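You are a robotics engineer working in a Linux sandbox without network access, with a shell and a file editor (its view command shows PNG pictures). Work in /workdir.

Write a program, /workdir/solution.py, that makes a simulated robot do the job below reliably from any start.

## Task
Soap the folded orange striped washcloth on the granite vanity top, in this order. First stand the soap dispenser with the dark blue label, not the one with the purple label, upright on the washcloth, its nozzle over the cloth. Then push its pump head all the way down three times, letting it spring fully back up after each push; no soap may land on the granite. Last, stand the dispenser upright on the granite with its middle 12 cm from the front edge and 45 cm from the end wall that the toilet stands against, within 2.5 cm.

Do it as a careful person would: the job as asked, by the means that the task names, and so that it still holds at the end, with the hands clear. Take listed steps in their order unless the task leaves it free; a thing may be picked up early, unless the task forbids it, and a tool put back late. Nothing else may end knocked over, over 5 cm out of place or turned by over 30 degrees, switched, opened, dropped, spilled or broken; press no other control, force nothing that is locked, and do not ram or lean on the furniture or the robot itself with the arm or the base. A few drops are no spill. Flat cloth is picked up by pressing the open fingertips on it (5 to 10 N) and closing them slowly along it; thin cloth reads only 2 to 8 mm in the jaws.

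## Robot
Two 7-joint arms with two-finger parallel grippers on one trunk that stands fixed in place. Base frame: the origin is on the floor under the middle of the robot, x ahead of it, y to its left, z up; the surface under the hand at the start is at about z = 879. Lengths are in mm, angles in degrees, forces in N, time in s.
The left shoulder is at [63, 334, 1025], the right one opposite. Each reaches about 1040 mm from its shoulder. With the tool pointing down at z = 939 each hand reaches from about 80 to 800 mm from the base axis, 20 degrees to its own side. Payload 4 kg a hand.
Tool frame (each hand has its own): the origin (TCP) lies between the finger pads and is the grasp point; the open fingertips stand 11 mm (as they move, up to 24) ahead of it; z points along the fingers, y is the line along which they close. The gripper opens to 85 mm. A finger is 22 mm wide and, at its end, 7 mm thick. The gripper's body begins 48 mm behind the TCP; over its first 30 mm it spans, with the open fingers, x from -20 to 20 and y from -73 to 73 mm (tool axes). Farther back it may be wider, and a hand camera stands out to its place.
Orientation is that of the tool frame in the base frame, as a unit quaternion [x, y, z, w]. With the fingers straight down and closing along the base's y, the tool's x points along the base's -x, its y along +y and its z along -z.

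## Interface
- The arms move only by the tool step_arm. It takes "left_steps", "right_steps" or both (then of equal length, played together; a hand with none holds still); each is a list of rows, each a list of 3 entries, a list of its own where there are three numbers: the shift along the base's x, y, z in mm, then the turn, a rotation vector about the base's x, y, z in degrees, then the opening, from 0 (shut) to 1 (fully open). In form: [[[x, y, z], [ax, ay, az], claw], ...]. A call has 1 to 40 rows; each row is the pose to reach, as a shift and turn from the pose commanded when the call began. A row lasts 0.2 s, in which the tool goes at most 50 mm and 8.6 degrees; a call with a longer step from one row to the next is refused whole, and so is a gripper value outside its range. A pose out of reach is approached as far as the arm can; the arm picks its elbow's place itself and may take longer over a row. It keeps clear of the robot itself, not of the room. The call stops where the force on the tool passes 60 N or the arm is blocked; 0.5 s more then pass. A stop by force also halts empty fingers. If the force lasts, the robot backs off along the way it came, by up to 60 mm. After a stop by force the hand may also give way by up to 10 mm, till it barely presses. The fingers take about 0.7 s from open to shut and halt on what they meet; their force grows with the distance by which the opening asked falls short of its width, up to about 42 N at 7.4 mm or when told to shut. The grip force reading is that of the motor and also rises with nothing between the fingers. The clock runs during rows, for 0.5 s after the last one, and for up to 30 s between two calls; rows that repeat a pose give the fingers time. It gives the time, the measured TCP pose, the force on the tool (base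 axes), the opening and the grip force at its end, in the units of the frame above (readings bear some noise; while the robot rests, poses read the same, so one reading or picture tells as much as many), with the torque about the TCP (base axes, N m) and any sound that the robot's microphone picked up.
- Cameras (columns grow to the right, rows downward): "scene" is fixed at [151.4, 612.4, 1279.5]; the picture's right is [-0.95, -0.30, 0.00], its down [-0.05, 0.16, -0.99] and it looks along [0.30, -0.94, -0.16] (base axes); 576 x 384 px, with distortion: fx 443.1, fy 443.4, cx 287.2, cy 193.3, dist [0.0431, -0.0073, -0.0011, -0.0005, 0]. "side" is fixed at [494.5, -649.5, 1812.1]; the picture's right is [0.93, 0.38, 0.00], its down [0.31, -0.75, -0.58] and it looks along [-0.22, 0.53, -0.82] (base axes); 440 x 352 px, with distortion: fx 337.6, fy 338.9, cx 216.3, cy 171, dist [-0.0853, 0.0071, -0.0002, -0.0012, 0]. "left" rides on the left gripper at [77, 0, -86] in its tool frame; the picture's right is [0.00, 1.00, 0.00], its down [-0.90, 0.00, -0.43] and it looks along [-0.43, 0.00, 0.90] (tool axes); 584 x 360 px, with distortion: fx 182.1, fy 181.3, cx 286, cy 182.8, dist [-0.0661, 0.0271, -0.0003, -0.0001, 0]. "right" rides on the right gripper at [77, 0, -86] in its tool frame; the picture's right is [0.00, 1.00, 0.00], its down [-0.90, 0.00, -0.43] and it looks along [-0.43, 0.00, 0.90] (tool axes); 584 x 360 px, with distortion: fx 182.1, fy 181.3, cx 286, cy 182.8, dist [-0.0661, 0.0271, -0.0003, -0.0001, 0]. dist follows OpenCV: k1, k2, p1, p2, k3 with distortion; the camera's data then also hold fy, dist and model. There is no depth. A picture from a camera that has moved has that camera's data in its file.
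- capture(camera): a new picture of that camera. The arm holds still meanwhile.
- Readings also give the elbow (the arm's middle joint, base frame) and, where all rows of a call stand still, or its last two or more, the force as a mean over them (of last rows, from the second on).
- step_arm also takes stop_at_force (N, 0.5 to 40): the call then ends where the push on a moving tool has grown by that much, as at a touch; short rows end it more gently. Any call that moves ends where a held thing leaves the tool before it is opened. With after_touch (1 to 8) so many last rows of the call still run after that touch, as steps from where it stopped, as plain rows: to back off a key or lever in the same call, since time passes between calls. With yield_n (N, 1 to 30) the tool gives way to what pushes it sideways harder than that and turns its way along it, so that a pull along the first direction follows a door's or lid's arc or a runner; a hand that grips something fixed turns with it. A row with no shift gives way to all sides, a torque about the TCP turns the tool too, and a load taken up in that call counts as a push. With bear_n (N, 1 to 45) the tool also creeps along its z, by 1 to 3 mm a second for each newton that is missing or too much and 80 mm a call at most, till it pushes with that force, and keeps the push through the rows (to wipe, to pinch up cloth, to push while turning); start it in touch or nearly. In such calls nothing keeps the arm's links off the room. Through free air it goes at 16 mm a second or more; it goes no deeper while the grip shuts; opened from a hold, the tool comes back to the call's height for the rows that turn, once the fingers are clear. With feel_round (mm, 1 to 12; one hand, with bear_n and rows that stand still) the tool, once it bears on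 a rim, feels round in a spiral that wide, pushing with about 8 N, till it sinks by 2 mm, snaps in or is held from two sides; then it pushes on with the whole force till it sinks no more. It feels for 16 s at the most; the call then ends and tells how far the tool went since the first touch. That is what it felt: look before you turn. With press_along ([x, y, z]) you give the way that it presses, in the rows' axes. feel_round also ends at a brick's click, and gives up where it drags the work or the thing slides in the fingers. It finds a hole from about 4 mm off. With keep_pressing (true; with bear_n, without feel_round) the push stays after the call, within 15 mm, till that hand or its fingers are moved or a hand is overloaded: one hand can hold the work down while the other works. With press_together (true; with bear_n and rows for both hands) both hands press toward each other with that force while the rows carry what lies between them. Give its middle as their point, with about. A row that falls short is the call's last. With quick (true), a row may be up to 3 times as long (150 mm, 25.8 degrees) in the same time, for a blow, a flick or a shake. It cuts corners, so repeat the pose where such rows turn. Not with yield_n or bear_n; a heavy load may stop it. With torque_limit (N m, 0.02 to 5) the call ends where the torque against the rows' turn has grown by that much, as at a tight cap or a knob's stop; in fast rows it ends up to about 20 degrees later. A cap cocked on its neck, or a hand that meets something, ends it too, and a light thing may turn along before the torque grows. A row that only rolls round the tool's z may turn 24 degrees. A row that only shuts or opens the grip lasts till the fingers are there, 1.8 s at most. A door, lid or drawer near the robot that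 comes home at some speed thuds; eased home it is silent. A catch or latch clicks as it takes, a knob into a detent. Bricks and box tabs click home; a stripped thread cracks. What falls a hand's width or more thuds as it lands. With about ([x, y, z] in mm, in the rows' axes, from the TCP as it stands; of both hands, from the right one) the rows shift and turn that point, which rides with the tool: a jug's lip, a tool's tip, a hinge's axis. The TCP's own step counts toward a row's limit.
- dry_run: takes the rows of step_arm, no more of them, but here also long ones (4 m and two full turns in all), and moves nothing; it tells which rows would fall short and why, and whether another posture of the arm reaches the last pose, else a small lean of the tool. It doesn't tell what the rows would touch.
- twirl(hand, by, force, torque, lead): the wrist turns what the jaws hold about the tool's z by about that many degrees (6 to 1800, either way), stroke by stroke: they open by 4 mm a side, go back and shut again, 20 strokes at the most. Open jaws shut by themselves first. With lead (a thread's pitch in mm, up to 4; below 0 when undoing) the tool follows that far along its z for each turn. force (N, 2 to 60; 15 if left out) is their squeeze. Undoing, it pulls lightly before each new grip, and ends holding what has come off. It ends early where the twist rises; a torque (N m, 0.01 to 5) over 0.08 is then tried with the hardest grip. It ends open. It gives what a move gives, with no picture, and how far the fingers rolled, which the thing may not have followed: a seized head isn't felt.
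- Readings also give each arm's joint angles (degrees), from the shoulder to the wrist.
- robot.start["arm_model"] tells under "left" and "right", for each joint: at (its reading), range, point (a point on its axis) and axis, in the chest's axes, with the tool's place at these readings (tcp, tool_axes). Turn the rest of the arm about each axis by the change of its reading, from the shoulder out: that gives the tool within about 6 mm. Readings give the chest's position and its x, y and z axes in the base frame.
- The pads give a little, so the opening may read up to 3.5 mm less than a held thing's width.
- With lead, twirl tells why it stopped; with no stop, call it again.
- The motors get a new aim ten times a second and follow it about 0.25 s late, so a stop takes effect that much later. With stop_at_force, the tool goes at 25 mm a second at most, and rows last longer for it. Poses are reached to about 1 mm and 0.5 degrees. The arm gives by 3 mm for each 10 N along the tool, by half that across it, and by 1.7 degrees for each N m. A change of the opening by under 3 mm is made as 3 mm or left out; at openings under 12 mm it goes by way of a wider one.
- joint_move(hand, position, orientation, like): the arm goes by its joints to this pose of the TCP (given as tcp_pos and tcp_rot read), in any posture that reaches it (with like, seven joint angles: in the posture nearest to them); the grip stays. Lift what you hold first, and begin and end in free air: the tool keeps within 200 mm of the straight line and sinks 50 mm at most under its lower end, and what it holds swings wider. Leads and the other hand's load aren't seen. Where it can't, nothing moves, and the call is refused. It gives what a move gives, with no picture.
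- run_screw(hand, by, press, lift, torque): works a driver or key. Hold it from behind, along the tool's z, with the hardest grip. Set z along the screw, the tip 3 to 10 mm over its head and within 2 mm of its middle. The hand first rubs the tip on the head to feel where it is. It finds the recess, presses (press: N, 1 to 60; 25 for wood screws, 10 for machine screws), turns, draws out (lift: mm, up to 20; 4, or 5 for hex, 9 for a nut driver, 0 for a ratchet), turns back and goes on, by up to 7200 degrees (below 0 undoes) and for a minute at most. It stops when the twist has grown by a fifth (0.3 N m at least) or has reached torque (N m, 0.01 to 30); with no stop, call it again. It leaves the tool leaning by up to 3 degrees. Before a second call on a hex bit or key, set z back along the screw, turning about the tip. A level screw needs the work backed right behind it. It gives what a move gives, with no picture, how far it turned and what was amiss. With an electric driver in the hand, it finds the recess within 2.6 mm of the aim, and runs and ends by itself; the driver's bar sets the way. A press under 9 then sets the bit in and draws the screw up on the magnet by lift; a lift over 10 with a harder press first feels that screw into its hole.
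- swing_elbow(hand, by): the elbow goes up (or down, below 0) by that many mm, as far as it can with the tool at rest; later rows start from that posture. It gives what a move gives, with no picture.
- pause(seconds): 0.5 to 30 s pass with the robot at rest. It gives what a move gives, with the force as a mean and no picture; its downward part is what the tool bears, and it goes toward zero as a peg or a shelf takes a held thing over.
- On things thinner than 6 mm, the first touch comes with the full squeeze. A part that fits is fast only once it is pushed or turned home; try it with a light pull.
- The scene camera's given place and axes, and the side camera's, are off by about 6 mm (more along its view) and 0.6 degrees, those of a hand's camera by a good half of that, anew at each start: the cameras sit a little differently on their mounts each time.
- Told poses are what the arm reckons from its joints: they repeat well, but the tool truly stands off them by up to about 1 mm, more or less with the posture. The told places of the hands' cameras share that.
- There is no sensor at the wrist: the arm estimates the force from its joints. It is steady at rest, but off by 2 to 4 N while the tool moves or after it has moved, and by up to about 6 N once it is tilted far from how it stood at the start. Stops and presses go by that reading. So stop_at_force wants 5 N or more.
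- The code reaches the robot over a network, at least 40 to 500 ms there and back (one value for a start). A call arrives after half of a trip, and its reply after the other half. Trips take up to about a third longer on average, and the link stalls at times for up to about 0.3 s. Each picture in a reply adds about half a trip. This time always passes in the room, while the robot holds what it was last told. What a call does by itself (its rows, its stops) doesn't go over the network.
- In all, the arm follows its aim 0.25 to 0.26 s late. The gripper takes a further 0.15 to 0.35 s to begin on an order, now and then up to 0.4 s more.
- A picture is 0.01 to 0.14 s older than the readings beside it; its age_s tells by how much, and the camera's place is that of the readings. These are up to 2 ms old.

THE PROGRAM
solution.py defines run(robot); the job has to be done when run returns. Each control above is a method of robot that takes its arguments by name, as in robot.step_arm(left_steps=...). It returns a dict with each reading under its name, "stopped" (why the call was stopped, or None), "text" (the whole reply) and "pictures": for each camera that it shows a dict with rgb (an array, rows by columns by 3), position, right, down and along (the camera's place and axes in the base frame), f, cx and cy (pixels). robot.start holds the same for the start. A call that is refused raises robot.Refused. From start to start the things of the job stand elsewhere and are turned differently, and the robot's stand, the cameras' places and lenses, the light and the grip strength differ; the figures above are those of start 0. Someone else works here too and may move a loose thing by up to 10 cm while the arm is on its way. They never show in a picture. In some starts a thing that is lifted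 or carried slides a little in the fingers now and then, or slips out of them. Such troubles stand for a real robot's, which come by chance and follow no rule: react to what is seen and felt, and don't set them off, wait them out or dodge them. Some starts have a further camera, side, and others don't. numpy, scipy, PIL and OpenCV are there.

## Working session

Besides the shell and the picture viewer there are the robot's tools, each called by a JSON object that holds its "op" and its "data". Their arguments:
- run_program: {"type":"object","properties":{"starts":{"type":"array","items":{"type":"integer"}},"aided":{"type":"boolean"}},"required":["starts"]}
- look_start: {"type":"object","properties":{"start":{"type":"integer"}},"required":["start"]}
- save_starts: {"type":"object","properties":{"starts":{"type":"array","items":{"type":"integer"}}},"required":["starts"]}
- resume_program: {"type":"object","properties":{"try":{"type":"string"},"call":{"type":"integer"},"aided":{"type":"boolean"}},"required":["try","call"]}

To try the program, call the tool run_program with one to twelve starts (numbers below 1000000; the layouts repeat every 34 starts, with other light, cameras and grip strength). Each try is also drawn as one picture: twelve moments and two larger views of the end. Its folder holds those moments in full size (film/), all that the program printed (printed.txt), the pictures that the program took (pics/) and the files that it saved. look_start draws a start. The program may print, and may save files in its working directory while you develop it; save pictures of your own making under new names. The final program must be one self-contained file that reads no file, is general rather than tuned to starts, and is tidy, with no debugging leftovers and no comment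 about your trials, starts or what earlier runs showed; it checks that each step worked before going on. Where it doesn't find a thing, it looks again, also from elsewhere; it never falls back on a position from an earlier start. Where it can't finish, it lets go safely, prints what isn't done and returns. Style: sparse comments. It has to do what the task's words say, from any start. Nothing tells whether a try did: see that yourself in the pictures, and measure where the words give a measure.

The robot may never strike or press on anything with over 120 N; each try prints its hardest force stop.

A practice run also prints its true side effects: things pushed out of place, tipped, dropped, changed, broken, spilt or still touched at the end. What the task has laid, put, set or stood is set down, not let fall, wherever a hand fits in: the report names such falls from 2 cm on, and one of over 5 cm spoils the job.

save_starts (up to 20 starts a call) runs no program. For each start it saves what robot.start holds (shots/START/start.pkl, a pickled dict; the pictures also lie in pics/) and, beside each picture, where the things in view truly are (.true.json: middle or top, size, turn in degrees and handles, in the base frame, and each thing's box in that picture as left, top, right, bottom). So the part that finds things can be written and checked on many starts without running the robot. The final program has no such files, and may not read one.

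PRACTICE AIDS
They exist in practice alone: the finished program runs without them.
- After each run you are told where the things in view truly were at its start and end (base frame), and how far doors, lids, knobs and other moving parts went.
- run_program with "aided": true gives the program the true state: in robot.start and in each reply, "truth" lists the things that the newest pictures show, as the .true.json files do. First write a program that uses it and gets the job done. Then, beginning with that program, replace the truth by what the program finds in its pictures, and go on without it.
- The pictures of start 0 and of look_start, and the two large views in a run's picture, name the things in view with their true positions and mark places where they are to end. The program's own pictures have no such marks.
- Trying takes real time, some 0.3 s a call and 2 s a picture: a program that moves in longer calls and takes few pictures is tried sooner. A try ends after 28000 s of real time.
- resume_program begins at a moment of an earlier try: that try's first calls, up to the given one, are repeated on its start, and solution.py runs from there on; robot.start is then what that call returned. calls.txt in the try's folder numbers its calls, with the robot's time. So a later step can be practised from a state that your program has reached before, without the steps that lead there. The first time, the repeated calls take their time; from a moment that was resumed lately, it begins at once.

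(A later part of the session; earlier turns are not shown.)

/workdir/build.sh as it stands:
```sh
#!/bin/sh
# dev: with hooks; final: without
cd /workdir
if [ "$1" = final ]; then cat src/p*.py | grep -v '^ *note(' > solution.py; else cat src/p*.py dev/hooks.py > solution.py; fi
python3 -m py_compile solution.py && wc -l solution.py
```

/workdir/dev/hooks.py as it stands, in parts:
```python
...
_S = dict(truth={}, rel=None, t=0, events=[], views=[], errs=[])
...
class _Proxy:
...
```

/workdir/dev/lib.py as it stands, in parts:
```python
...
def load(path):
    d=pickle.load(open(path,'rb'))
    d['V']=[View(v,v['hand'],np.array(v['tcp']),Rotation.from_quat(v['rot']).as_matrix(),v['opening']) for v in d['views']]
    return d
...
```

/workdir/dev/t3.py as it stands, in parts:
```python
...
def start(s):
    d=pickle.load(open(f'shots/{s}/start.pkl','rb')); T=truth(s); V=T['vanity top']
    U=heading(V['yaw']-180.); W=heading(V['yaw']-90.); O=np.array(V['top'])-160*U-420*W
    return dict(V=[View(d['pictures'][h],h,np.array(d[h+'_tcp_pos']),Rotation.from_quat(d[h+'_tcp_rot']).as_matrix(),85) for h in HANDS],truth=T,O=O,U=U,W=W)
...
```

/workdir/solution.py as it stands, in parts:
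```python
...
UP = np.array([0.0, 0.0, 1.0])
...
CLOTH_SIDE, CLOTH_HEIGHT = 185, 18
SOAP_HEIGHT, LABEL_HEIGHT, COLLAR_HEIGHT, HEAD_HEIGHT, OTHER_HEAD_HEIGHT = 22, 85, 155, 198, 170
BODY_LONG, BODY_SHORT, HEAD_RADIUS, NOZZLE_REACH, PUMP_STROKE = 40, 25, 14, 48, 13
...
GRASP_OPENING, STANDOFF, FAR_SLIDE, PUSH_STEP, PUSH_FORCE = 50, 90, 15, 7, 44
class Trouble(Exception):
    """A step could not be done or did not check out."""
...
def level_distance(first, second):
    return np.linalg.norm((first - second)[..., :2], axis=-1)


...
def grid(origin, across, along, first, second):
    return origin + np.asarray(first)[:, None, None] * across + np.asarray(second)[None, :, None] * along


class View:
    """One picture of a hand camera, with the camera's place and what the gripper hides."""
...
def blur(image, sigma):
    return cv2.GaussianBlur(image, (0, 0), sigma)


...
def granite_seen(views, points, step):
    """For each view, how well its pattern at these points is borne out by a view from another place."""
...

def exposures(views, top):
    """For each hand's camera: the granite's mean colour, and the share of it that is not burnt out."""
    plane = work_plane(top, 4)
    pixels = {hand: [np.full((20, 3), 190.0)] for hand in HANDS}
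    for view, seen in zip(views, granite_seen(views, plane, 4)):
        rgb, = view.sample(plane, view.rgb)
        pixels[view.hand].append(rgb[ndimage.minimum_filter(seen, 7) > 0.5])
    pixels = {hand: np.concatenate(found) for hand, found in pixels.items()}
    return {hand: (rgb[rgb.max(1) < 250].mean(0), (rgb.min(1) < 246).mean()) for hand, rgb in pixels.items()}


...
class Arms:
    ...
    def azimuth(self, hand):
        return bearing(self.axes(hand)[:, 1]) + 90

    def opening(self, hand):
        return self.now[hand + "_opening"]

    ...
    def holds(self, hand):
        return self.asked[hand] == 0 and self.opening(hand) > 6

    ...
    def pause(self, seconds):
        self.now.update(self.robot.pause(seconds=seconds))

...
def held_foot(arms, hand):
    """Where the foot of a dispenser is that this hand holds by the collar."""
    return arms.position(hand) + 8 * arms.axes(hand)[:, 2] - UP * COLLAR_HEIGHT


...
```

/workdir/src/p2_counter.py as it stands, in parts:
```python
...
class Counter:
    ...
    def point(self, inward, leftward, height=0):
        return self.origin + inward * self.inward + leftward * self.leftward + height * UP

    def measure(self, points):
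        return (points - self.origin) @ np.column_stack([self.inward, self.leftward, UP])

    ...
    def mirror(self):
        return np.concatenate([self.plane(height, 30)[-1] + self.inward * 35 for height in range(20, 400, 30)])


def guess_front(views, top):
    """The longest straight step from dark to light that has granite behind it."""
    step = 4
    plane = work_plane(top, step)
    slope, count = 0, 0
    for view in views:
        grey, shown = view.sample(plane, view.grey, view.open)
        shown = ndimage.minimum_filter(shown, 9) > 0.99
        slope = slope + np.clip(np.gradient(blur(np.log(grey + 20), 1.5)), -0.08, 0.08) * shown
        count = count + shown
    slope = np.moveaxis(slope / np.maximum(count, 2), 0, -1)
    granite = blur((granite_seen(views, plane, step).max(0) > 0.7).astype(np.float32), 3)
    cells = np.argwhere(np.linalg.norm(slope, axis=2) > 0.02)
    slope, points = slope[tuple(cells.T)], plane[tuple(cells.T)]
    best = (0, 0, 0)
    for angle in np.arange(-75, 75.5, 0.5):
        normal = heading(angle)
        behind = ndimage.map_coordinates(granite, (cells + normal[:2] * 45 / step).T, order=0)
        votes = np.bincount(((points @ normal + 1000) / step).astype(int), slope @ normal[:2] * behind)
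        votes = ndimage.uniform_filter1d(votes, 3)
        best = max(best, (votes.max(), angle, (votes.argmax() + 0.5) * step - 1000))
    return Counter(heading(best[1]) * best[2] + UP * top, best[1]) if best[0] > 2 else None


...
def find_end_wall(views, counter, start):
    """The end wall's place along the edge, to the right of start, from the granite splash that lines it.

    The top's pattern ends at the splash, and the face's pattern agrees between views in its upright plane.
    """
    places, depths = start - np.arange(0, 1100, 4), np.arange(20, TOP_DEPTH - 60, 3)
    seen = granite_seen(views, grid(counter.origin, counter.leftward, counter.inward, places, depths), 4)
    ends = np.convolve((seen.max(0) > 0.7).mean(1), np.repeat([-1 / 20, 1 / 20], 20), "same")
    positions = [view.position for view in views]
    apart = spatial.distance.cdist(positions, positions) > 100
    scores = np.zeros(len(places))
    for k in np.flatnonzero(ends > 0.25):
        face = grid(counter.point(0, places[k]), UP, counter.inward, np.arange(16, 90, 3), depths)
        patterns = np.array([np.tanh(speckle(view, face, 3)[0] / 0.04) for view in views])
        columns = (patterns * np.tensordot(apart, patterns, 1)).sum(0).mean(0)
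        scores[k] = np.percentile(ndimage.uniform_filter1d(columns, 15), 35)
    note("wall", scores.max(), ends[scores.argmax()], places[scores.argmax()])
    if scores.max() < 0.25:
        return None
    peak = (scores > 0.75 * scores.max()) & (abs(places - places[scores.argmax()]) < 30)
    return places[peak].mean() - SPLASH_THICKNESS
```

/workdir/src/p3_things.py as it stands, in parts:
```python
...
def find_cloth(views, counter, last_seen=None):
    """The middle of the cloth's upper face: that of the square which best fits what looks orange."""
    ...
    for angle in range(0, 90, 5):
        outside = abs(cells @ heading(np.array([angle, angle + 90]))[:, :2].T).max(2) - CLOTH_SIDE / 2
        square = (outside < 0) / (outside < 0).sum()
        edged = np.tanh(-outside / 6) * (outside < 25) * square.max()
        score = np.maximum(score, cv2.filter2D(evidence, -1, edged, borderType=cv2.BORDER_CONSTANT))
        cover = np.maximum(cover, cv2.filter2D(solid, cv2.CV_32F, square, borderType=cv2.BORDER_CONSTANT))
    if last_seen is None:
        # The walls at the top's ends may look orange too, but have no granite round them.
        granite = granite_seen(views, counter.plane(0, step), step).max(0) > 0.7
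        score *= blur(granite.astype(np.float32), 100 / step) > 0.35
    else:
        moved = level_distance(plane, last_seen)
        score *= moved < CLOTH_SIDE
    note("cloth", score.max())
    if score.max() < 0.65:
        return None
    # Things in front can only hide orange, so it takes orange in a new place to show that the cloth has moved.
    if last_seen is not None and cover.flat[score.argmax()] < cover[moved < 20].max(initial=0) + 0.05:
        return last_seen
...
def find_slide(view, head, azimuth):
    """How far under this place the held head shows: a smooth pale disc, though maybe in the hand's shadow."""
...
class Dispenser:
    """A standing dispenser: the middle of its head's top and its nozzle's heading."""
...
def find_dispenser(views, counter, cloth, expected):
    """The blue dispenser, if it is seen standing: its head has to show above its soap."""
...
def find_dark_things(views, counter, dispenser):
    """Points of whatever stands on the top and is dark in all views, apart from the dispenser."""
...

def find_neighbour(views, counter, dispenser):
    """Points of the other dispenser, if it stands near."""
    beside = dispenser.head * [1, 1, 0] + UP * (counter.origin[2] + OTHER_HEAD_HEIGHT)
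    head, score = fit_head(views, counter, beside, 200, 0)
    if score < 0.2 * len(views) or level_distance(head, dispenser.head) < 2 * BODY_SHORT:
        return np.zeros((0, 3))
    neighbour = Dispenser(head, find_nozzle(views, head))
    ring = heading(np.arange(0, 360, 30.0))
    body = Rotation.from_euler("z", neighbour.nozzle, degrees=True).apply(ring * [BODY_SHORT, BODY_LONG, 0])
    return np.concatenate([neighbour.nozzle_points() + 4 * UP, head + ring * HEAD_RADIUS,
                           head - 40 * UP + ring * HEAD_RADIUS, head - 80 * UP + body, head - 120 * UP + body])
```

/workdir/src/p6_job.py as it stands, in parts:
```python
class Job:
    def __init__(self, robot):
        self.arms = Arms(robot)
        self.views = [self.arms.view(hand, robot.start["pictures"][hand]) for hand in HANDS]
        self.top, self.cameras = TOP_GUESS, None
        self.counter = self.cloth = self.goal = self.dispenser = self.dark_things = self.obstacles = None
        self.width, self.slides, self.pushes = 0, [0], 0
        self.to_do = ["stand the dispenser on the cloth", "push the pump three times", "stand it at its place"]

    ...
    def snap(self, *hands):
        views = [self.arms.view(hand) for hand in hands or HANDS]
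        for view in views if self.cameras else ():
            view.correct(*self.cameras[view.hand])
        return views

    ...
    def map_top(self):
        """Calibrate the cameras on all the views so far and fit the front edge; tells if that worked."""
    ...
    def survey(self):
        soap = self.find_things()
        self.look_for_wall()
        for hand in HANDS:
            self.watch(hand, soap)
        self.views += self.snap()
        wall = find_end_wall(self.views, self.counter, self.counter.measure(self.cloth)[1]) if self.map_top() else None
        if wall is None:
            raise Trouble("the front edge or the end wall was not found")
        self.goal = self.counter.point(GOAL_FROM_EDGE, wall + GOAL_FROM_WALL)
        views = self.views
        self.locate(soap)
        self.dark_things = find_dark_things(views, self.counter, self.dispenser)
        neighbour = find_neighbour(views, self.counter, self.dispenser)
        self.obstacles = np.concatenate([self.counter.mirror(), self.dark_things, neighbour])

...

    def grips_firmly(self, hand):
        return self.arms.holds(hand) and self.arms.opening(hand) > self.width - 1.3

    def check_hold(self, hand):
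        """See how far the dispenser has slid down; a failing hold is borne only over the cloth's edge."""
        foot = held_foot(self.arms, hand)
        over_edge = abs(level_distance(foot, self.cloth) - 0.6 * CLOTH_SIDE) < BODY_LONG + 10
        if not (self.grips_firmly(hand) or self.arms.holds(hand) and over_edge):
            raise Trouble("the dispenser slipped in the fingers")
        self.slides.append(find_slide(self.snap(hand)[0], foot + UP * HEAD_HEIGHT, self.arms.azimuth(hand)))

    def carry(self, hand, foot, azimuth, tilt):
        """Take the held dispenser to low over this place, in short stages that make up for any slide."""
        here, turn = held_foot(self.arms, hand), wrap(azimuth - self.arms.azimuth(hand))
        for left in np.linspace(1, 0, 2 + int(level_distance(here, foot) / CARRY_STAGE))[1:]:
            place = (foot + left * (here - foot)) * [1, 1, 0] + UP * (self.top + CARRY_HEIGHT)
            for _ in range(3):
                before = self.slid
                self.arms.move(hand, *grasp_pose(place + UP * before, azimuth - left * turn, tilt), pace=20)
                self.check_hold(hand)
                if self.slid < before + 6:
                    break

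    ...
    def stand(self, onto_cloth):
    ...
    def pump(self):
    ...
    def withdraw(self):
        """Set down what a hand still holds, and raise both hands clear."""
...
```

View /workdir/pics/a.png

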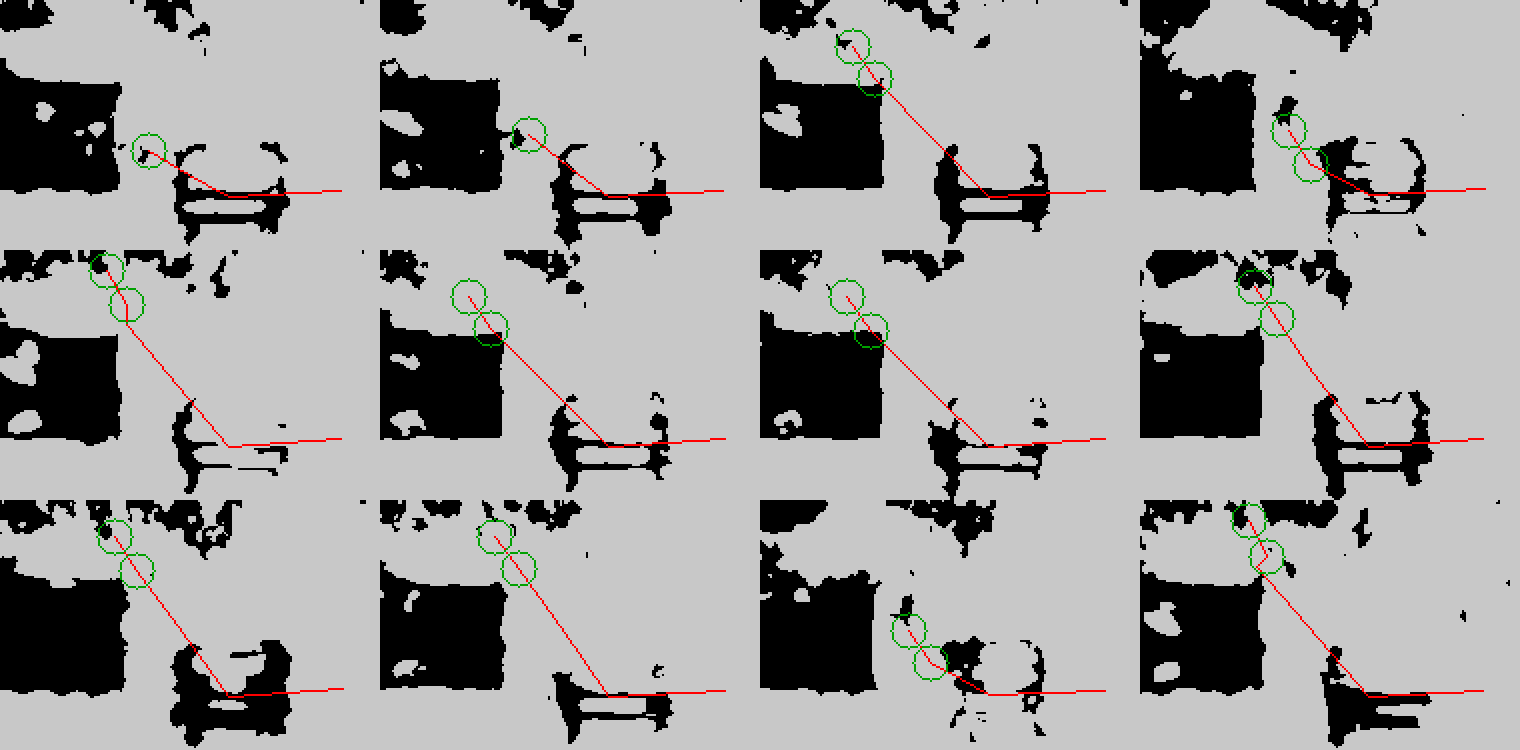

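```bash
cd /workdir && python - <<'EOF'
def sub(p, old, new):
    s = open(p).read(); assert s.count(old) == 1, (p, old, s.count(old)); open(p, 'w').write(s.replace(old, new))
import glob
home = next(f for f in glob.glob('src/p*.py') if 'def exposures' in open(f).read())
sub(home, 'def exposures(views, top):', '''def shows_granite(views, points, step):
    return granite_seen(views, points, step).max(0) > 0.7


def exposures(views, top):''')
p = 'src/p2_counter.py'
sub(p, 'blur((granite_seen(views, plane, step).max(0) > 0.7).astype(np.float32), 3)', 'blur(shows_granite(views, plane, step).astype(np.float32), 3)')
sub(p, '''    seen = granite_seen(views, grid(counter.origin, counter.leftward, counter.inward, places, depths), 4)
    ends = np.convolve((seen.max(0) > 0.7).mean(1), ''', '''    granite = shows_granite(views, grid(counter.origin, counter.leftward, counter.inward, places, depths), 4)
    ends = np.convolve(granite.mean(1), ''')
p = 'src/p3_things.py'
sub(p, '''        granite = granite_seen(views, counter.plane(0, step), step).max(0) > 0.7
        score *= blur(granite.astype(np.float32), 100 / step) > 0.35
''', '''        score *= blur(shows_granite(views, counter.plane(0, step), step).astype(np.float32), 100 / step) > 0.35
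''')
sub(p, 'def find_neighbour(', '''def find_hollows(views, counter, cloth):
    """Points of the wide areas of the top that show no granite, such as the basin."""
    plane = counter.plane(0, 4)
    blank = ~shows_granite(views, plane, 4) & (level_distance(plane, cloth) > 0.75 * CLOTH_SIDE)
    areas = ndimage.label(ndimage.binary_opening(blank, np.ones((7, 7))))[0]
    return plane[(areas > 0) & (np.bincount(areas.ravel())[areas] > 600)]


def find_neighbour(''')
p = 'src/p6_job.py'
sub(p, '''        self.counter = self.cloth = self.goal = self.dispenser = self.dark_things = self.obstacles = None
''', '''        self.counter = self.cloth = self.goal = self.dispenser = None
        self.hollows = self.dark_things = self.obstacles = None
''')
sub(p, '''        self.dark_things = find_dark_things(''', '''        self.hollows = find_hollows(views, self.counter, self.cloth)
        self.dark_things = find_dark_things(''')
s = open(p).read()
old = s[s.index('    def grips_firmly(self, hand):'):s.index('    def carry(self')]
sub(p, old, '''    def grips_firmly(self, hand):
        return self.arms.holds(hand) and self.arms.opening(hand) > self.width - 1.3 and self.slid <= FAR_SLIDE

    def has_footing(self, foot):
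        """Whether the dispenser would stand here: where it stood, well on the cloth, or with granite all round."""
        from_cloth = level_distance(foot, self.cloth)
        if level_distance(foot, self.dispenser.head) < 15 or from_cloth < CLOTH_SIDE / 2 - BODY_LONG - 10:
            return True
        from_hollows = level_distance(self.hollows, foot).min(initial=np.inf)
        return from_cloth > 0.7 * CLOTH_SIDE + BODY_LONG and from_hollows > BODY_LONG + 25

    def check_hold(self, hand):
        """See how far the dispenser has slid down; a failing hold is borne only where it cannot be set down."""
        foot = held_foot(self.arms, hand)
        self.slides.append(find_slide(self.snap(hand)[0], foot + UP * HEAD_HEIGHT, self.arms.azimuth(hand)))
        if not self.arms.holds(hand) or not self.grips_firmly(hand) and self.has_footing(foot):
            raise Trouble("the dispenser slipped in the fingers")

''')
EOF
./build.sh final && awk 'length>120' solution.py; cp solution.py dev/final_v4.py
cat > dev/rig3.py <<'EOF'

# Resume in mid-carry after a real slip; the survey is rebuilt from that try's pictures.
import glob as _glob, json as _json
from PIL import Image as _Image
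_M = np.array([[0, 1, 0], [-0.9026, 0, -0.4305], [-0.4305, 0, 0.9026]])
def _old_view(f):
    j = _json.load(open(f[:-4] + '.json')); j['rgb'] = np.array(_Image.open(f).convert('RGB'))
    axes = np.array([j[k] for k in ('right', 'down', 'along')]).T @ _M
    return View(j, f.split('_')[-1][:-4], np.array(j['position']) - axes @ [77, 0, -86], axes, 85 if '/000_' in f else 50)
def run(robot):
    t = robot.start['time_s']
    src, first_step = ('040_start2078', True) if t < 100 else ('038_start2078', False) if t < 200 else ('033_start1022', False)
    fs = sorted(_glob.glob(f'/workdir/runs/{src}/pics/*_left.png') + _glob.glob(f'/workdir/runs/{src}/pics/*_right.png'))
    n = np.array([_json.load(open(f[:-4] + '.json'))['position'] for f in fs])
    k = next(i for i in range(2, len(n)) if 'left' in fs[i] and abs(n[i:i + 2] - n[i + 2:i + 4]).max() < 1)
    robot.start = dict(_pickle.load(open('/workdir/shots/4/start.pkl', 'rb')), **{k: v for k, v in robot.pause(seconds=0.5).items() if k != 'pictures'})
    robot.start['truth'] = []
    job = Job(_Proxy(robot)); job.arms.asked = dict(left=50, right=0)
    job.views = [_old_view(f) for f in fs[:k + 2]]; job.map_top(); job.map_top(); C, V = job.counter, job.views
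    job.cloth = find_cloth(V, C); job.goal = C.point(120, find_end_wall(V, C, C.measure(job.cloth)[1]) + 450)
    job.dispenser = find_dispenser(V[-2:], C, job.cloth, None); job.hollows = find_hollows(V, C, job.cloth)
    job.dark_things = find_dark_things(V, C, job.dispenser)
    job.obstacles = np.concatenate([C.mirror(), job.dark_things, find_neighbour(V, C, job.dispenser)])
    if not first_step: job.dispenser = Dispenser(job.cloth + UP * HEAD_HEIGHT, 120)
    job.width, job.slides = 27.5, [0, 0]
    def once(name, f):
        def g(*a, **k):
            del job.__dict__[name]
            return f()
        setattr(job, name, g)
    once('choose_grasp', lambda: ('right', job.arms.azimuth('right'), 40, job.arms.azimuth('right')))
    once('pick', lambda: True); once('carry', lambda: job.check_hold('right'))
    try:
        if first_step: job.stand(True); job.pump()
        job.stand(False); print('Done')
    except Trouble as e: print('Stopped', e)
    job.withdraw(); print('\n'.join(_S['events'][:8])); open('log.txt', 'w').write('\n'.join(_L) + '\n')
EOF
./build.sh && cat dev/rig3.py >> solution.py && python -m py_compile solution.py
```

```text
1060 solution.py
1173 solution.py
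```

{"op": "resume_program", "data": {"try": "040_start2078", "call": 31, "aided": true}}

```text
start 2078: the program ran to its end; ended at 248 s after 161 calls; force stops 0; side effects: none; picture: runs/044_start2078/film.png
truly, at the start (base frame, mm): blue soap bottle middle [682.0, 176.0, 961.0], turned -145.0 degrees; orange washcloth middle [335.0, -73.0, 890.0], its own corners [[425.0, 29.0, 882.0], [409.0, 32.0, 887.0], [409.0, 35.0, 893.0], [426.0, 13.0, 897.0]], 27% lying open; blue soap pump middle [678.0, 181.0, 1072.0], slid to -0.0 (shut 0.0, open 13.0); vanity top top [390.0, -330.0, 879.0], turned 180.0 degrees; wipes tub lid middle [457.0, 727.0, 1094.0], turned to -0.0 degrees (shut 0.0, open 120.0); bathroom spray trigger middle [544.0, 618.0, 1087.0], turned to -0.0 degrees (shut 0.0, open 22.0); wipes tub middle [458.0, 727.0, 984.0], turned -80.0 degrees; bathroom spray middle [563.0, 650.0, 1009.0], turned -30.0 degrees; glass spray trigger middle [662.0, 664.0, 1115.0], turned to -0.0 degrees (shut 0.0, open 22.0); tall plastic cup middle [615.0, -26.0, 963.0], turned -125.0 degrees
truly, at the end (base frame, mm): blue soap bottle middle [350.0, -299.0, 961.0], turned -162.0 degrees; orange washcloth middle [335.0, -73.0, 890.0], its own corners [[425.0, 29.0, 882.0], [409.0, 32.0, 887.0], [409.0, 35.0, 893.0], [426.0, 12.0, 897.0]], 27% lying open; blue soap pump middle [347.0, -291.0, 1072.0], slid to -0.0 (shut 0.0, open 13.0); vanity top top [390.0, -330.0, 879.0], turned 180.0 degrees; paper towel roll middle [534.0, -514.0, 1023.0], turned 180.0 degrees; paper towel stand middle [534.0, -514.0, 1040.0], turned -145.0 degrees; tall plastic cup middle [615.0, -26.0, 963.0], turned -125.0 degrees; lilac soap pump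 middle [684.0, 79.0, 1044.0], slid to -0.0 (shut 0.0, open 13.0)
truly, parts that move: blue soap pump slides from 0 (shut) to 13 (open) mm: -0 at the start, -0 to 13 on the way, -0 at the end; wipes tub lid turns from 0 (shut) to 120 (open) degrees: -0 at the start, -0 to -0 on the way, -0 at the end; bathroom spray trigger turns from 0 (shut) to 22 (open) degrees: -0 at the start, -0 to -0 on the way, -0 at the end; glass spray trigger turns from 0 (shut) to 22 (open) degrees: -0 at the start, -0 to -0 on the way, -0 at the end; lilac soap pump slides from 0 (shut) to 13 (open) mm: -0 at the start, -0 to -0 on the way, -0 at the end; cold faucet handle turns from 0 (shut) to 75 (open) degrees: 0.1 at the start, 0.1 to 0.2 on the way, 0.2 at the end; sink drain lift rod slides from 0 (shut) to 24 (open) mm: -0 at the start, -0 to -0 on the way, -0 at the end; hot faucet handle turns from 0 (shut) to 75 (open) degrees: 0 at the start, 0 to 0 on the way, 0 at the end
Trying again: the dispenser slipped in the fingers.
Trying again: the dispenser slipped in the fingers.
Trying again: the dispenser slipped in the fingers.
Done
t=65 moved blue soap bottle [-6.0, -1.0, -1.0] yaw -149.0>-157.0 tilt 2
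t=195 slide [4.0, 4.0, -39.0, -2.0, 4.0]
t=201 moved blue soap bottle [-4.0, 6.0, -2.0] yaw -164.0>-174.0 tilt 0
t=213 slide [-4.0, 4.0, -2.0, 4.0, 6.0]
t=220 moved blue soap bottle [-3.0, 2.0, -1.0] yaw -168.0>-167.0 tilt 0
```

{"op": "resume_program", "data": {"try": "038_start2078", "call": 130, "aided": true}}

```text
start 2078: the program ran to its end; ended at 318 s after 123 calls; force stops 0; side effects: spilled 1 ml, and the words allow no drop; picture: runs/045_start2078/film.png
truly, at the start (base frame, mm): blue soap bottle middle [682.0, 176.0, 961.0], turned -145.0 degrees; orange washcloth middle [335.0, -73.0, 890.0], its own corners [[425.0, 29.0, 882.0], [409.0, 32.0, 887.0], [409.0, 35.0, 893.0], [426.0, 13.0, 897.0]], 27% lying open; blue soap pump middle [678.0, 181.0, 1072.0], slid to -0.0 (shut 0.0, open 13.0); vanity top top [390.0, -330.0, 879.0], turned 180.0 degrees; wipes tub lid middle [457.0, 727.0, 1094.0], turned to -0.0 degrees (shut 0.0, open 120.0); bathroom spray trigger middle [544.0, 618.0, 1087.0], turned to -0.0 degrees (shut 0.0, open 22.0); wipes tub middle [458.0, 727.0, 984.0], turned -80.0 degrees; bathroom spray middle [563.0, 650.0, 1009.0], turned -30.0 degrees; glass spray trigger middle [662.0, 664.0, 1115.0], turned to -0.0 degrees (shut 0.0, open 22.0); tall plastic cup middle [615.0, -26.0, 963.0], turned -125.0 degrees
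truly, at the end (base frame, mm): blue soap bottle middle [350.0, -298.0, 961.0], turned -131.0 degrees; orange washcloth middle [335.0, -73.0, 890.0], its own corners [[425.0, 29.0, 882.0], [409.0, 32.0, 887.0], [409.0, 35.0, 893.0], [426.0, 12.0, 897.0]], 27% lying open; blue soap pump middle [344.0, -293.0, 1072.0], slid to -0.0 (shut 0.0, open 13.0); vanity top top [390.0, -330.0, 879.0], turned 180.0 degrees; paper towel roll middle [534.0, -514.0, 1023.0], turned 180.0 degrees; paper towel stand middle [534.0, -514.0, 1040.0], turned -145.0 degrees; bathroom outlet test button middle [306.0, -743.0, 1146.0], slid to -0.0 (shut 0.0, open 3.0); bathroom outlet reset button middle [289.0, -743.0, 1146.0], slid to -0.0 (shut 0.0, open 3.0); tall plastic cup middle [615.0, -26.0, 963.0], turned -125.0 degrees; lilac soap pump middle [684.0, 79.0, 1044.0], slid to -0.0 (shut 0.0, open 13.0)
truly, parts that move: blue soap pump slides from 0 (shut) to 13 (open) mm: -0 at the start, -0 to -0 on the way, -0 at the end; wipes tub lid turns from 0 (shut) to 120 (open) degrees: -0 at the start, -0 to -0 on the way, -0 at the end; bathroom spray trigger turns from 0 (shut) to 22 (open) degrees: -0 at the start, -0 to -0 on the way, -0 at the end; glass spray trigger turns from 0 (shut) to 22 (open) degrees: -0 at the start, -0 to -0 on the way, -0 at the end; lilac soap pump slides from 0 (shut) to 13 (open) mm: -0 at the start, -0 to -0 on the way, -0 at the end; cold faucet handle turns from 0 (shut) to 75 (open) degrees: 0.1 at the start, 0.1 to 0.1 on the way, 0.1 at the end; bathroom outlet test button slides from 0 (shut) to 3 (open) mm: -0 at the start, -0 to -0 on the way, -0 at the end; bathroom outlet reset button slides from 0 (shut) to 3 (open) mm: -0 at the start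, -0 to -0 on the way, -0 at the end
Trying again: the dispenser slipped in the fingers.
Trying again: the dispenser slipped in the fingers.
Trying again: the dispenser slipped in the fingers.
Trying again: the dispenser slipped in the fingers.
Trying again: the dispenser slipped in the fingers.
Done
t=178 moved blue soap bottle [-7.0, 9.0, -3.0] yaw -162.0>176.0 tilt 0
t=191 slide [-4.0, 3.0, -0.0, 1.0, 5.0]
t=208 slide [-0.0, -4.0, -42.0, -7.0, 2.0]
t=224 slide [-3.0, 4.0, -1.0, 3.0, 3.0]
t=242 slide [-0.0, -1.0, -1.0, 4.0, 2.0]
t=259 moved blue soap bottle [1.0, -4.0, 1.0] yaw -167.0>-167.0 tilt 3
t=261 moved blue soap bottle [-1.0, 5.0, -1.0] yaw -167.0>-167.0 tilt 0
t=262 moved blue soap bottle [6.0, 1.0, 2.0] yaw -167.0>-167.0 tilt 4
```

{"op": "resume_program", "data": {"try": "033_start1022", "call": 139, "aided": true}}

```text
start 1022: the program ran to its end; ended at 298 s after 48 calls; force stops 0; side effects: none; picture: runs/046_start1022/film.png
truly, at the start (base frame, mm): blue soap bottle middle [633.0, 210.0, 961.0], turned -144.0 degrees; orange washcloth middle [335.0, -73.0, 890.0], its own corners [[425.0, 29.0, 882.0], [409.0, 32.0, 887.0], [409.0, 35.0, 893.0], [426.0, 13.0, 897.0]], 27% lying open; blue soap pump middle [628.0, 217.0, 1072.0], slid to -0.0 (shut 0.0, open 13.0); vanity top top [390.0, -330.0, 879.0], turned 180.0 degrees; tall plastic cup middle [615.0, -26.0, 963.0], turned -125.0 degrees; lilac soap pump middle [684.0, 79.0, 1044.0], slid to -0.0 (shut 0.0, open 13.0)
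truly, at the end (base frame, mm): blue soap bottle middle [351.0, -301.0, 961.0], turned 173.0 degrees; orange washcloth middle [335.0, -73.0, 890.0], its own corners [[425.0, 29.0, 882.0], [409.0, 32.0, 887.0], [409.0, 35.0, 893.0], [426.0, 12.0, 897.0]], 27% lying open; blue soap pump middle [352.0, -293.0, 1072.0], slid to -0.0 (shut 0.0, open 13.0); vanity top top [390.0, -330.0, 879.0], turned 180.0 degrees; paper towel roll middle [534.0, -514.0, 1023.0], turned 180.0 degrees; lilac soap pump middle [684.0, 79.0, 1044.0], slid to -0.0 (shut 0.0, open 13.0); tall plastic cup middle [615.0, -26.0, 963.0], turned -125.0 degrees; paper towel stand middle [534.0, -514.0, 1040.0], turned -145.0 degrees; lilac soap bottle middle [690.0, 74.0, 947.0], turned -130.0 degrees
truly, parts that move: blue soap pump slides from 0 (shut) to 13 (open) mm: -0 at the start, -0 to 0.3 on the way, -0 at the end; lilac soap pump slides from 0 (shut) to 13 (open) mm: -0 at the start, -0 to -0 on the way, -0 at the end
Trying again: the dispenser slipped in the fingers.
Trying again: the dispenser slipped in the fingers.
Done
t=234 moved blue soap bottle [-6.0, 3.0, -2.0] yaw -153.0>-156.0 tilt 0
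t=252 slide [4.0, 7.0, -42.0, -31.0, 4.0]
```

```bash
cd /workdir && ./build.sh final && md5sum solution.py dev/final_v4.py
```

```text
1060 solution.py
46dd753be8fb1c708447c7cdb6b5bd0f  solution.py
46dd753be8fb1c708447c7cdb6b5bd0f  dev/final_v4.py
```

```bash
cd /workdir && md5sum solution.py && grep -vE "^   (cloth|soap|head|nozzle|wall|top)|capture|^> (watch|carry)" runs/045_start2078/log.txt | sed -E 's/ q=\[[^]]*\]//; s/step_arm right //; s/  +/ /g' | cut -c1-135 | head -120
```

```text
46dd753be8fb1c708447c7cdb6b5bd0f  solution.py
> map_top [] 
> map_top [] 
> check_hold ['right'] 
 slid 44 0.57 15
> set_down ['right'] 
2 t=173.9 p=[345.1, -264.0, 1079.5] F=[-1.5, 0.1, 1.7] o=27.2/44.4 the force on the tool changed by as muc
 rel 2.16 3.54 -114.50 157.20 8.00
> let_go ['right'] 
3 t=175.6 p=[345.1, -264.0, 1078.2] F=[-0.7, -0.5, -1.0] o=49.9/0.0 
 released [338.0, -255.0, 964.0] -162.00 6
4 t=177.5 p=[305.4, -306.8, 1147.3] F=[-0.1, 1.0, -1.9] o=49.9/0.0 
!! moved blue soap bottle [-7.0, 9.0, -3.0] yaw -162.0>176.0 tilt 0
> locate [[349.0, -260.0, 918.0]] 
 ERR head 0.21 3.85 -4.65 nozzle -2.00 cloth 1.50 0.29
> choose_grasp [[351.0, -297.0, 879.0]] {'skip': 0}
8 step_arm left t=181.0 p=[341.3, 30.0, 1238.8] F=[-1.5, 2.2, 0.4] o=50.4/0.0 
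 grasp right 59.04 40 57.44
> pick ['right', 59.0, 40] 
10 t=182.1 p=[305.3, -306.6, 1160.2] F=[0.9, 0.3, -2.9] o=49.9/0.1 
11 t=183.4 p=[298.9, -296.4, 1158.0] F=[-0.6, -1.4, -1.2] o=49.9/0.1 
12 t=184.6 p=[299.1, -295.5, 1104.8] F=[-0.6, -0.7, -0.5] o=49.9/0.1 
> locate [[331.0, -242.0, 874.0]] 
 ERR head 1.74 3.16 -3.00 nozzle -2.00 cloth 1.41 -0.38
15 t=187.6 p=[329.8, -247.8, 1036.6] F=[-0.9, -1.2, -0.4] o=49.9/0.0 
16 t=189.2 p=[331.3, -248.1, 1040.0] F=[-2.2, -1.0, 4.8] o=29.1/44.5 
 rel 1.64 1.35 -79.00 121.41 0.00
17 t=190.7 p=[328.4, -247.0, 1080.4] F=[0.0, -0.9, -4.2] o=27.2/44.7 
!! slide [-4.0, 3.0, -0.0, 1.0, 5.0]
> check_hold ['right'] 
 slid 4 0.71 -1
> set_down ['right'] 
19 t=194.8 p=[328.9, -246.5, 1043.3] F=[-1.3, -1.7, -1.3] o=27.2/44.5 : the force on the tool changed by as mu
> let_go ['right'] 
20 t=196.3 p=[328.9, -246.6, 1043.3] F=[-1.4, -1.7, -0.9] o=49.9/0.3 
 released [317.0, -247.0, 961.0] -178.00 0
21 t=198.2 p=[299.5, -297.1, 1112.4] F=[-0.5, -0.7, -1.8] o=49.9/0.0 
> locate [[332.0, -242.0, 882.0]] 
 ERR head 0.20 1.73 0.38 nozzle 2.00 cloth 1.20 -0.85
> choose_grasp [[351.0, -297.0, 879.0]] {'skip': 3}
25 step_arm left t=200.7 p=[333.8, 29.5, 1238.3] F=[0.3, 1.2, -0.2] o=50.4/0.0 
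 grasp right 59.39 35 57.44
> pick ['right', 59.0, 35] 
27 t=201.8 p=[288.8, -293.6, 1114.5] F=[0.6, -0.9, -1.6] o=49.9/0.1 
> locate [[317.0, -245.0, 879.0]] 
 ERR head 0.40 3.17 -0.98 nozzle 2.00 cloth 1.48 -1.60
30 t=205.0 p=[315.0, -247.2, 1039.7] F=[-1.5, -1.4, -0.4] o=49.9/0.0 
31 t=206.5 p=[315.5, -247.8, 1041.6] F=[-0.1, -0.3, 0.9] o=28.0/44.7 
 rel 1.81 0.48 -80.60 124.35 0.00
32 t=208.0 p=[314.3, -247.8, 1084.1] F=[-0.6, -0.5, -1.8] o=27.2/31.3 
!! slide [-0.0, -4.0, -42.0, -7.0, 2.0]
> check_hold ['right'] 
 slid 46 0.68 0
> set_down ['right'] 
34 t=210.2 p=[314.1, -248.3, 1084.0] F=[-1.7, -1.1, 1.9] o=27.2/45.1 the force on the tool changed by as muc
> let_go ['right'] 
35 t=212.3 p=[314.0, -248.3, 1084.0] F=[-1.2, -0.5, -1.6] o=50.4/0.0 
 released [318.0, -251.0, 961.0] 177.00 0
36 t=214.2 p=[289.1, -292.8, 1156.2] F=[-0.9, -1.4, -1.6] o=50.4/0.0 
> locate [[316.0, -244.0, 922.0]] 
 ERR head -1.36 -1.32 0.46 nozzle 1.00 cloth 1.20 -0.85
> choose_grasp [[351.0, -297.0, 879.0]] {'skip': 3}
40 step_arm left t=216.6 p=[334.0, 25.1, 1239.3] F=[-0.6, 1.3, -0.8] o=50.4/0.0 
 grasp right 58.00 35 57.44
> pick ['right', 58.0, 35] 
42 t=217.9 p=[286.6, -299.5, 1114.8] F=[-0.6, -0.7, 0.2] o=50.4/0.0 
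> locate [[317.0, -252.0, 879.0]] 
 ERR head 0.84 3.12 -3.13 nozzle -3.00 cloth 1.57 -0.86
45 t=221.3 p=[316.6, -251.4, 1037.3] F=[-0.4, -1.4, -1.2] o=50.4/0.0 
46 t=222.8 p=[317.2, -251.9, 1040.6] F=[0.6, 0.9, 3.9] o=28.5/44.7 
 rel 1.19 -0.20 -79.60 125.28 0.00
47 t=224.3 p=[315.6, -251.5, 1081.4] F=[-1.1, -0.6, -3.1] o=26.9/44.9 
!! slide [-3.0, 4.0, -1.0, 3.0, 3.0]
> check_hold ['right'] 
 slid 3 0.84 -2
> set_down ['right'] 
49 t=228.5 p=[315.3, -251.6, 1043.4] F=[-1.3, -1.4, -1.0] o=26.9/44.7 : the force on the tool changed by as mu
> let_go ['right'] 
50 t=229.8 p=[315.4, -251.7, 1043.5] F=[-0.4, -1.4, -1.1] o=49.9/0.1 
 released [308.0, -251.0, 961.0] -174.00 0
51 t=231.7 p=[289.1, -296.0, 1118.0] F=[0.5, -0.8, -2.7] o=49.9/0.1 
> locate [[318.0, -248.0, 882.0]] 
 ERR head -0.37 -0.63 -1.01 nozzle -2.00 cloth 1.20 -0.85
> choose_grasp [[351.0, -297.0, 879.0]] {'skip': 6}
55 step_arm left t=234.1 p=[329.7, 25.9, 1238.9] F=[0.1, 0.5, -0.4] o=50.4/0.0 
 grasp right 48.76 30 47.44
> pick ['right', 49.0, 30] 
57 t=235.5 p=[274.9, -287.9, 1117.0] F=[-0.8, 0.9, -1.4] o=49.9/0.1 
> locate [[308.0, -252.0, 878.0]] 
 ERR head -0.68 0.50 -4.86 nozzle -2.00 cloth 1.20 -0.85
60 t=238.8 p=[304.6, -253.9, 1036.4] F=[-0.4, -0.4, 0.9] o=49.9/0.0 
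61 t=240.8 p=[305.2, -254.2, 1038.2] F=[-1.0, -0.2, 1.3] o=28.8/38.0 
 rel 4.16 -1.41 -77.20 140.27 0.00
62 t=242.3 p=[304.6, -253.2, 1083.6] F=[-0.8, -0.6, -3.8] o=26.9/43.4 
!! slide [-0.0, -1.0, -1.0, 4.0, 2.0]
> check_hold ['right'] 
 slid 0 0.70 0
> set_down ['right'] 
64 t=246.8 p=[305.1, -253.2, 1040.8] F=[-0.7, -1.4, 0.0] o=26.9/43.7 : the force on the tool changed by as mu
> let_go ['right'] 
65 t=248.0 p=[305.1, -253.2, 1040.7] F=[-0.7, -1.5, -0.2] o=49.6/0.1 
 released [312.0, -253.0, 961.0] -167.00 0
66 t=249.9 p=[274.6, -287.0, 1118.9] F=[0.3, -0.3, -2.6] o=49.6/0.1 
> locate [[308.0, -250.0, 879.0]] 
 ERR head -35.89 10.04 -0.96 nozzle 105.00 cloth 1.20 -0.85
> choose_grasp [[351.0, -297.0, 879.0]] {'skip': 6}
 grasp left -69.72 55 -65.48
> pick ['left', -70.0, 55] 
70 step_arm left t=254.1 p=[248.7, -167.5, 1158.8] F=[-0.4, 1.1, -0.9] o=50.4/0.1 
71 step_arm left t=255.8 p=[247.5, -167.7, 1089.5] F=[-0.2, -0.3, 1.5] o=50.4/0.1 
> locate [[276.0, -243.0, 878.0]] 
 ERR head -36.38 10.37 -4.19 nozzle 105.00 cloth 1.09 0.58
74 step_arm left t=259.0 p=[273.5, -236.1, 1035.4] F=[-1.3, 1.8, 1.2] o=50.4/0.1 
!! moved blue soap bottle [1.0, -4.0, 1.0] yaw -167.0>-167.0 tilt 3
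75 step_arm left t=260.7 p=[273.5, -236.0, 1035.3] F=[-1.2, 1.7, 0.9] o=0.0/33.8 
!! moved blue soap bottle [-1.0, 5.0, -1.0] yaw -167.0>-167.0 tilt 0
> let_go ['left'] 
76 step_arm left t=262.4 p=[273.4, -236.0, 1035.3] F=[-1.4, 1.6, 1.1] o=49.9/0.0 
!! moved blue soap bottle [6.0, 1.0, 2.0] yaw -167.0>-167.0 tilt 4
77 step_arm left t=264.3 p=[247.7, -166.6, 1086.7] F=[0.7, 0.1, -0.5] o=49.9/0.1 
!! moved blue soap bottle [-6.0, -1.0, -2.0] yaw -167.0>-167.0 tilt 0
```

```bash
cd /workdir && ls && ls src dev runs | head -150 && cat build.sh && wc -l src/*
```

```text
__pycache__
build.sh
dev
pics
rig.sh
runs
shots
solution.py
src
start0
tab.py
dev:
base.py
cam.py
e1.py
e2.py
e3.py
e4.py
e5.py
expo.py
final_v1.py
final_v2.py
final_v3.py
final_v4.py
hooks.py
lib.py
release_test.py
rig.py
rig2.py
rig3.py
t1.py
t10.py
t11.py
t12.py
t13.py
t14.py
t15.py
t16.py
t17.py
t18.py
t19.py
t2.py
t20.py
t21.py
t22.py
t23.py
t24.py
t25.py
t26.py
t27.py
t28.py
t3.py
t30.py
t31.py
t32.py
t33.py
t34.py
t35.py
t36.py
t37.py
t4.py
t5.py
t6.py
t7.py
t8.py
t9.py

runs:
003_start9
004_start12
005_start12
006_start12
007_start12
008_start12
009_start34
009_start35
009_start36
009_start38
009_start39
009_start40
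009_start41
009_start42
009_start43
009_start44
009_start45
009_start46
010_start36
010_start37
010_start41
010_start42
012_start43
012_start71
013_start43
013_start71
014_start71
015_start68
015_start69
015_start70
015_start71
015_start72
015_start73
015_start74
015_start75
016_start71
017_start105
017_start72
017_start76
017_start77
017_start78
017_start79
017_start80
017_start81
018_start139
018_start78
018_start80
018_start82
018_start83
018_start84
019_start102
019_start103
019_start104
019_start106
019_start107
019_start108
019_start173
019_start207
019_start85
019_start86
019_start87
019_start88
020_start207
021_start207
022_start103
023_start207
024_start207
025_start207
026_start207
027_start207
028_start140
028_start241
028_start37
028_start85
028_start87
028_start88
029_start241
030_start241
031_start241
031_start275
031_start309
031_start343
031_start37
031_start377
032_start140
032_start174
032_start37
033_start1020
033_start1021
033_start1022
033_start1023
033_start1024
033_start1025
#!/bin/sh
# dev: with hooks; final: without
cd /workdir
if [ "$1" = final ]; then cat src/p*.py | grep -v '^ *note(' > solution.py; else cat src/p*.py dev/hooks.py > solution.py; fi
python3 -m py_compile solution.py && wc -l solution.py
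   74 src/p0_head.py
  157 src/p1_view.py
   96 src/p2_counter.py
  167 src/p3_things.py
  100 src/p4_arms.py
  110 src/p5_plan.py
  364 src/p6_job.py
 1068 total
```

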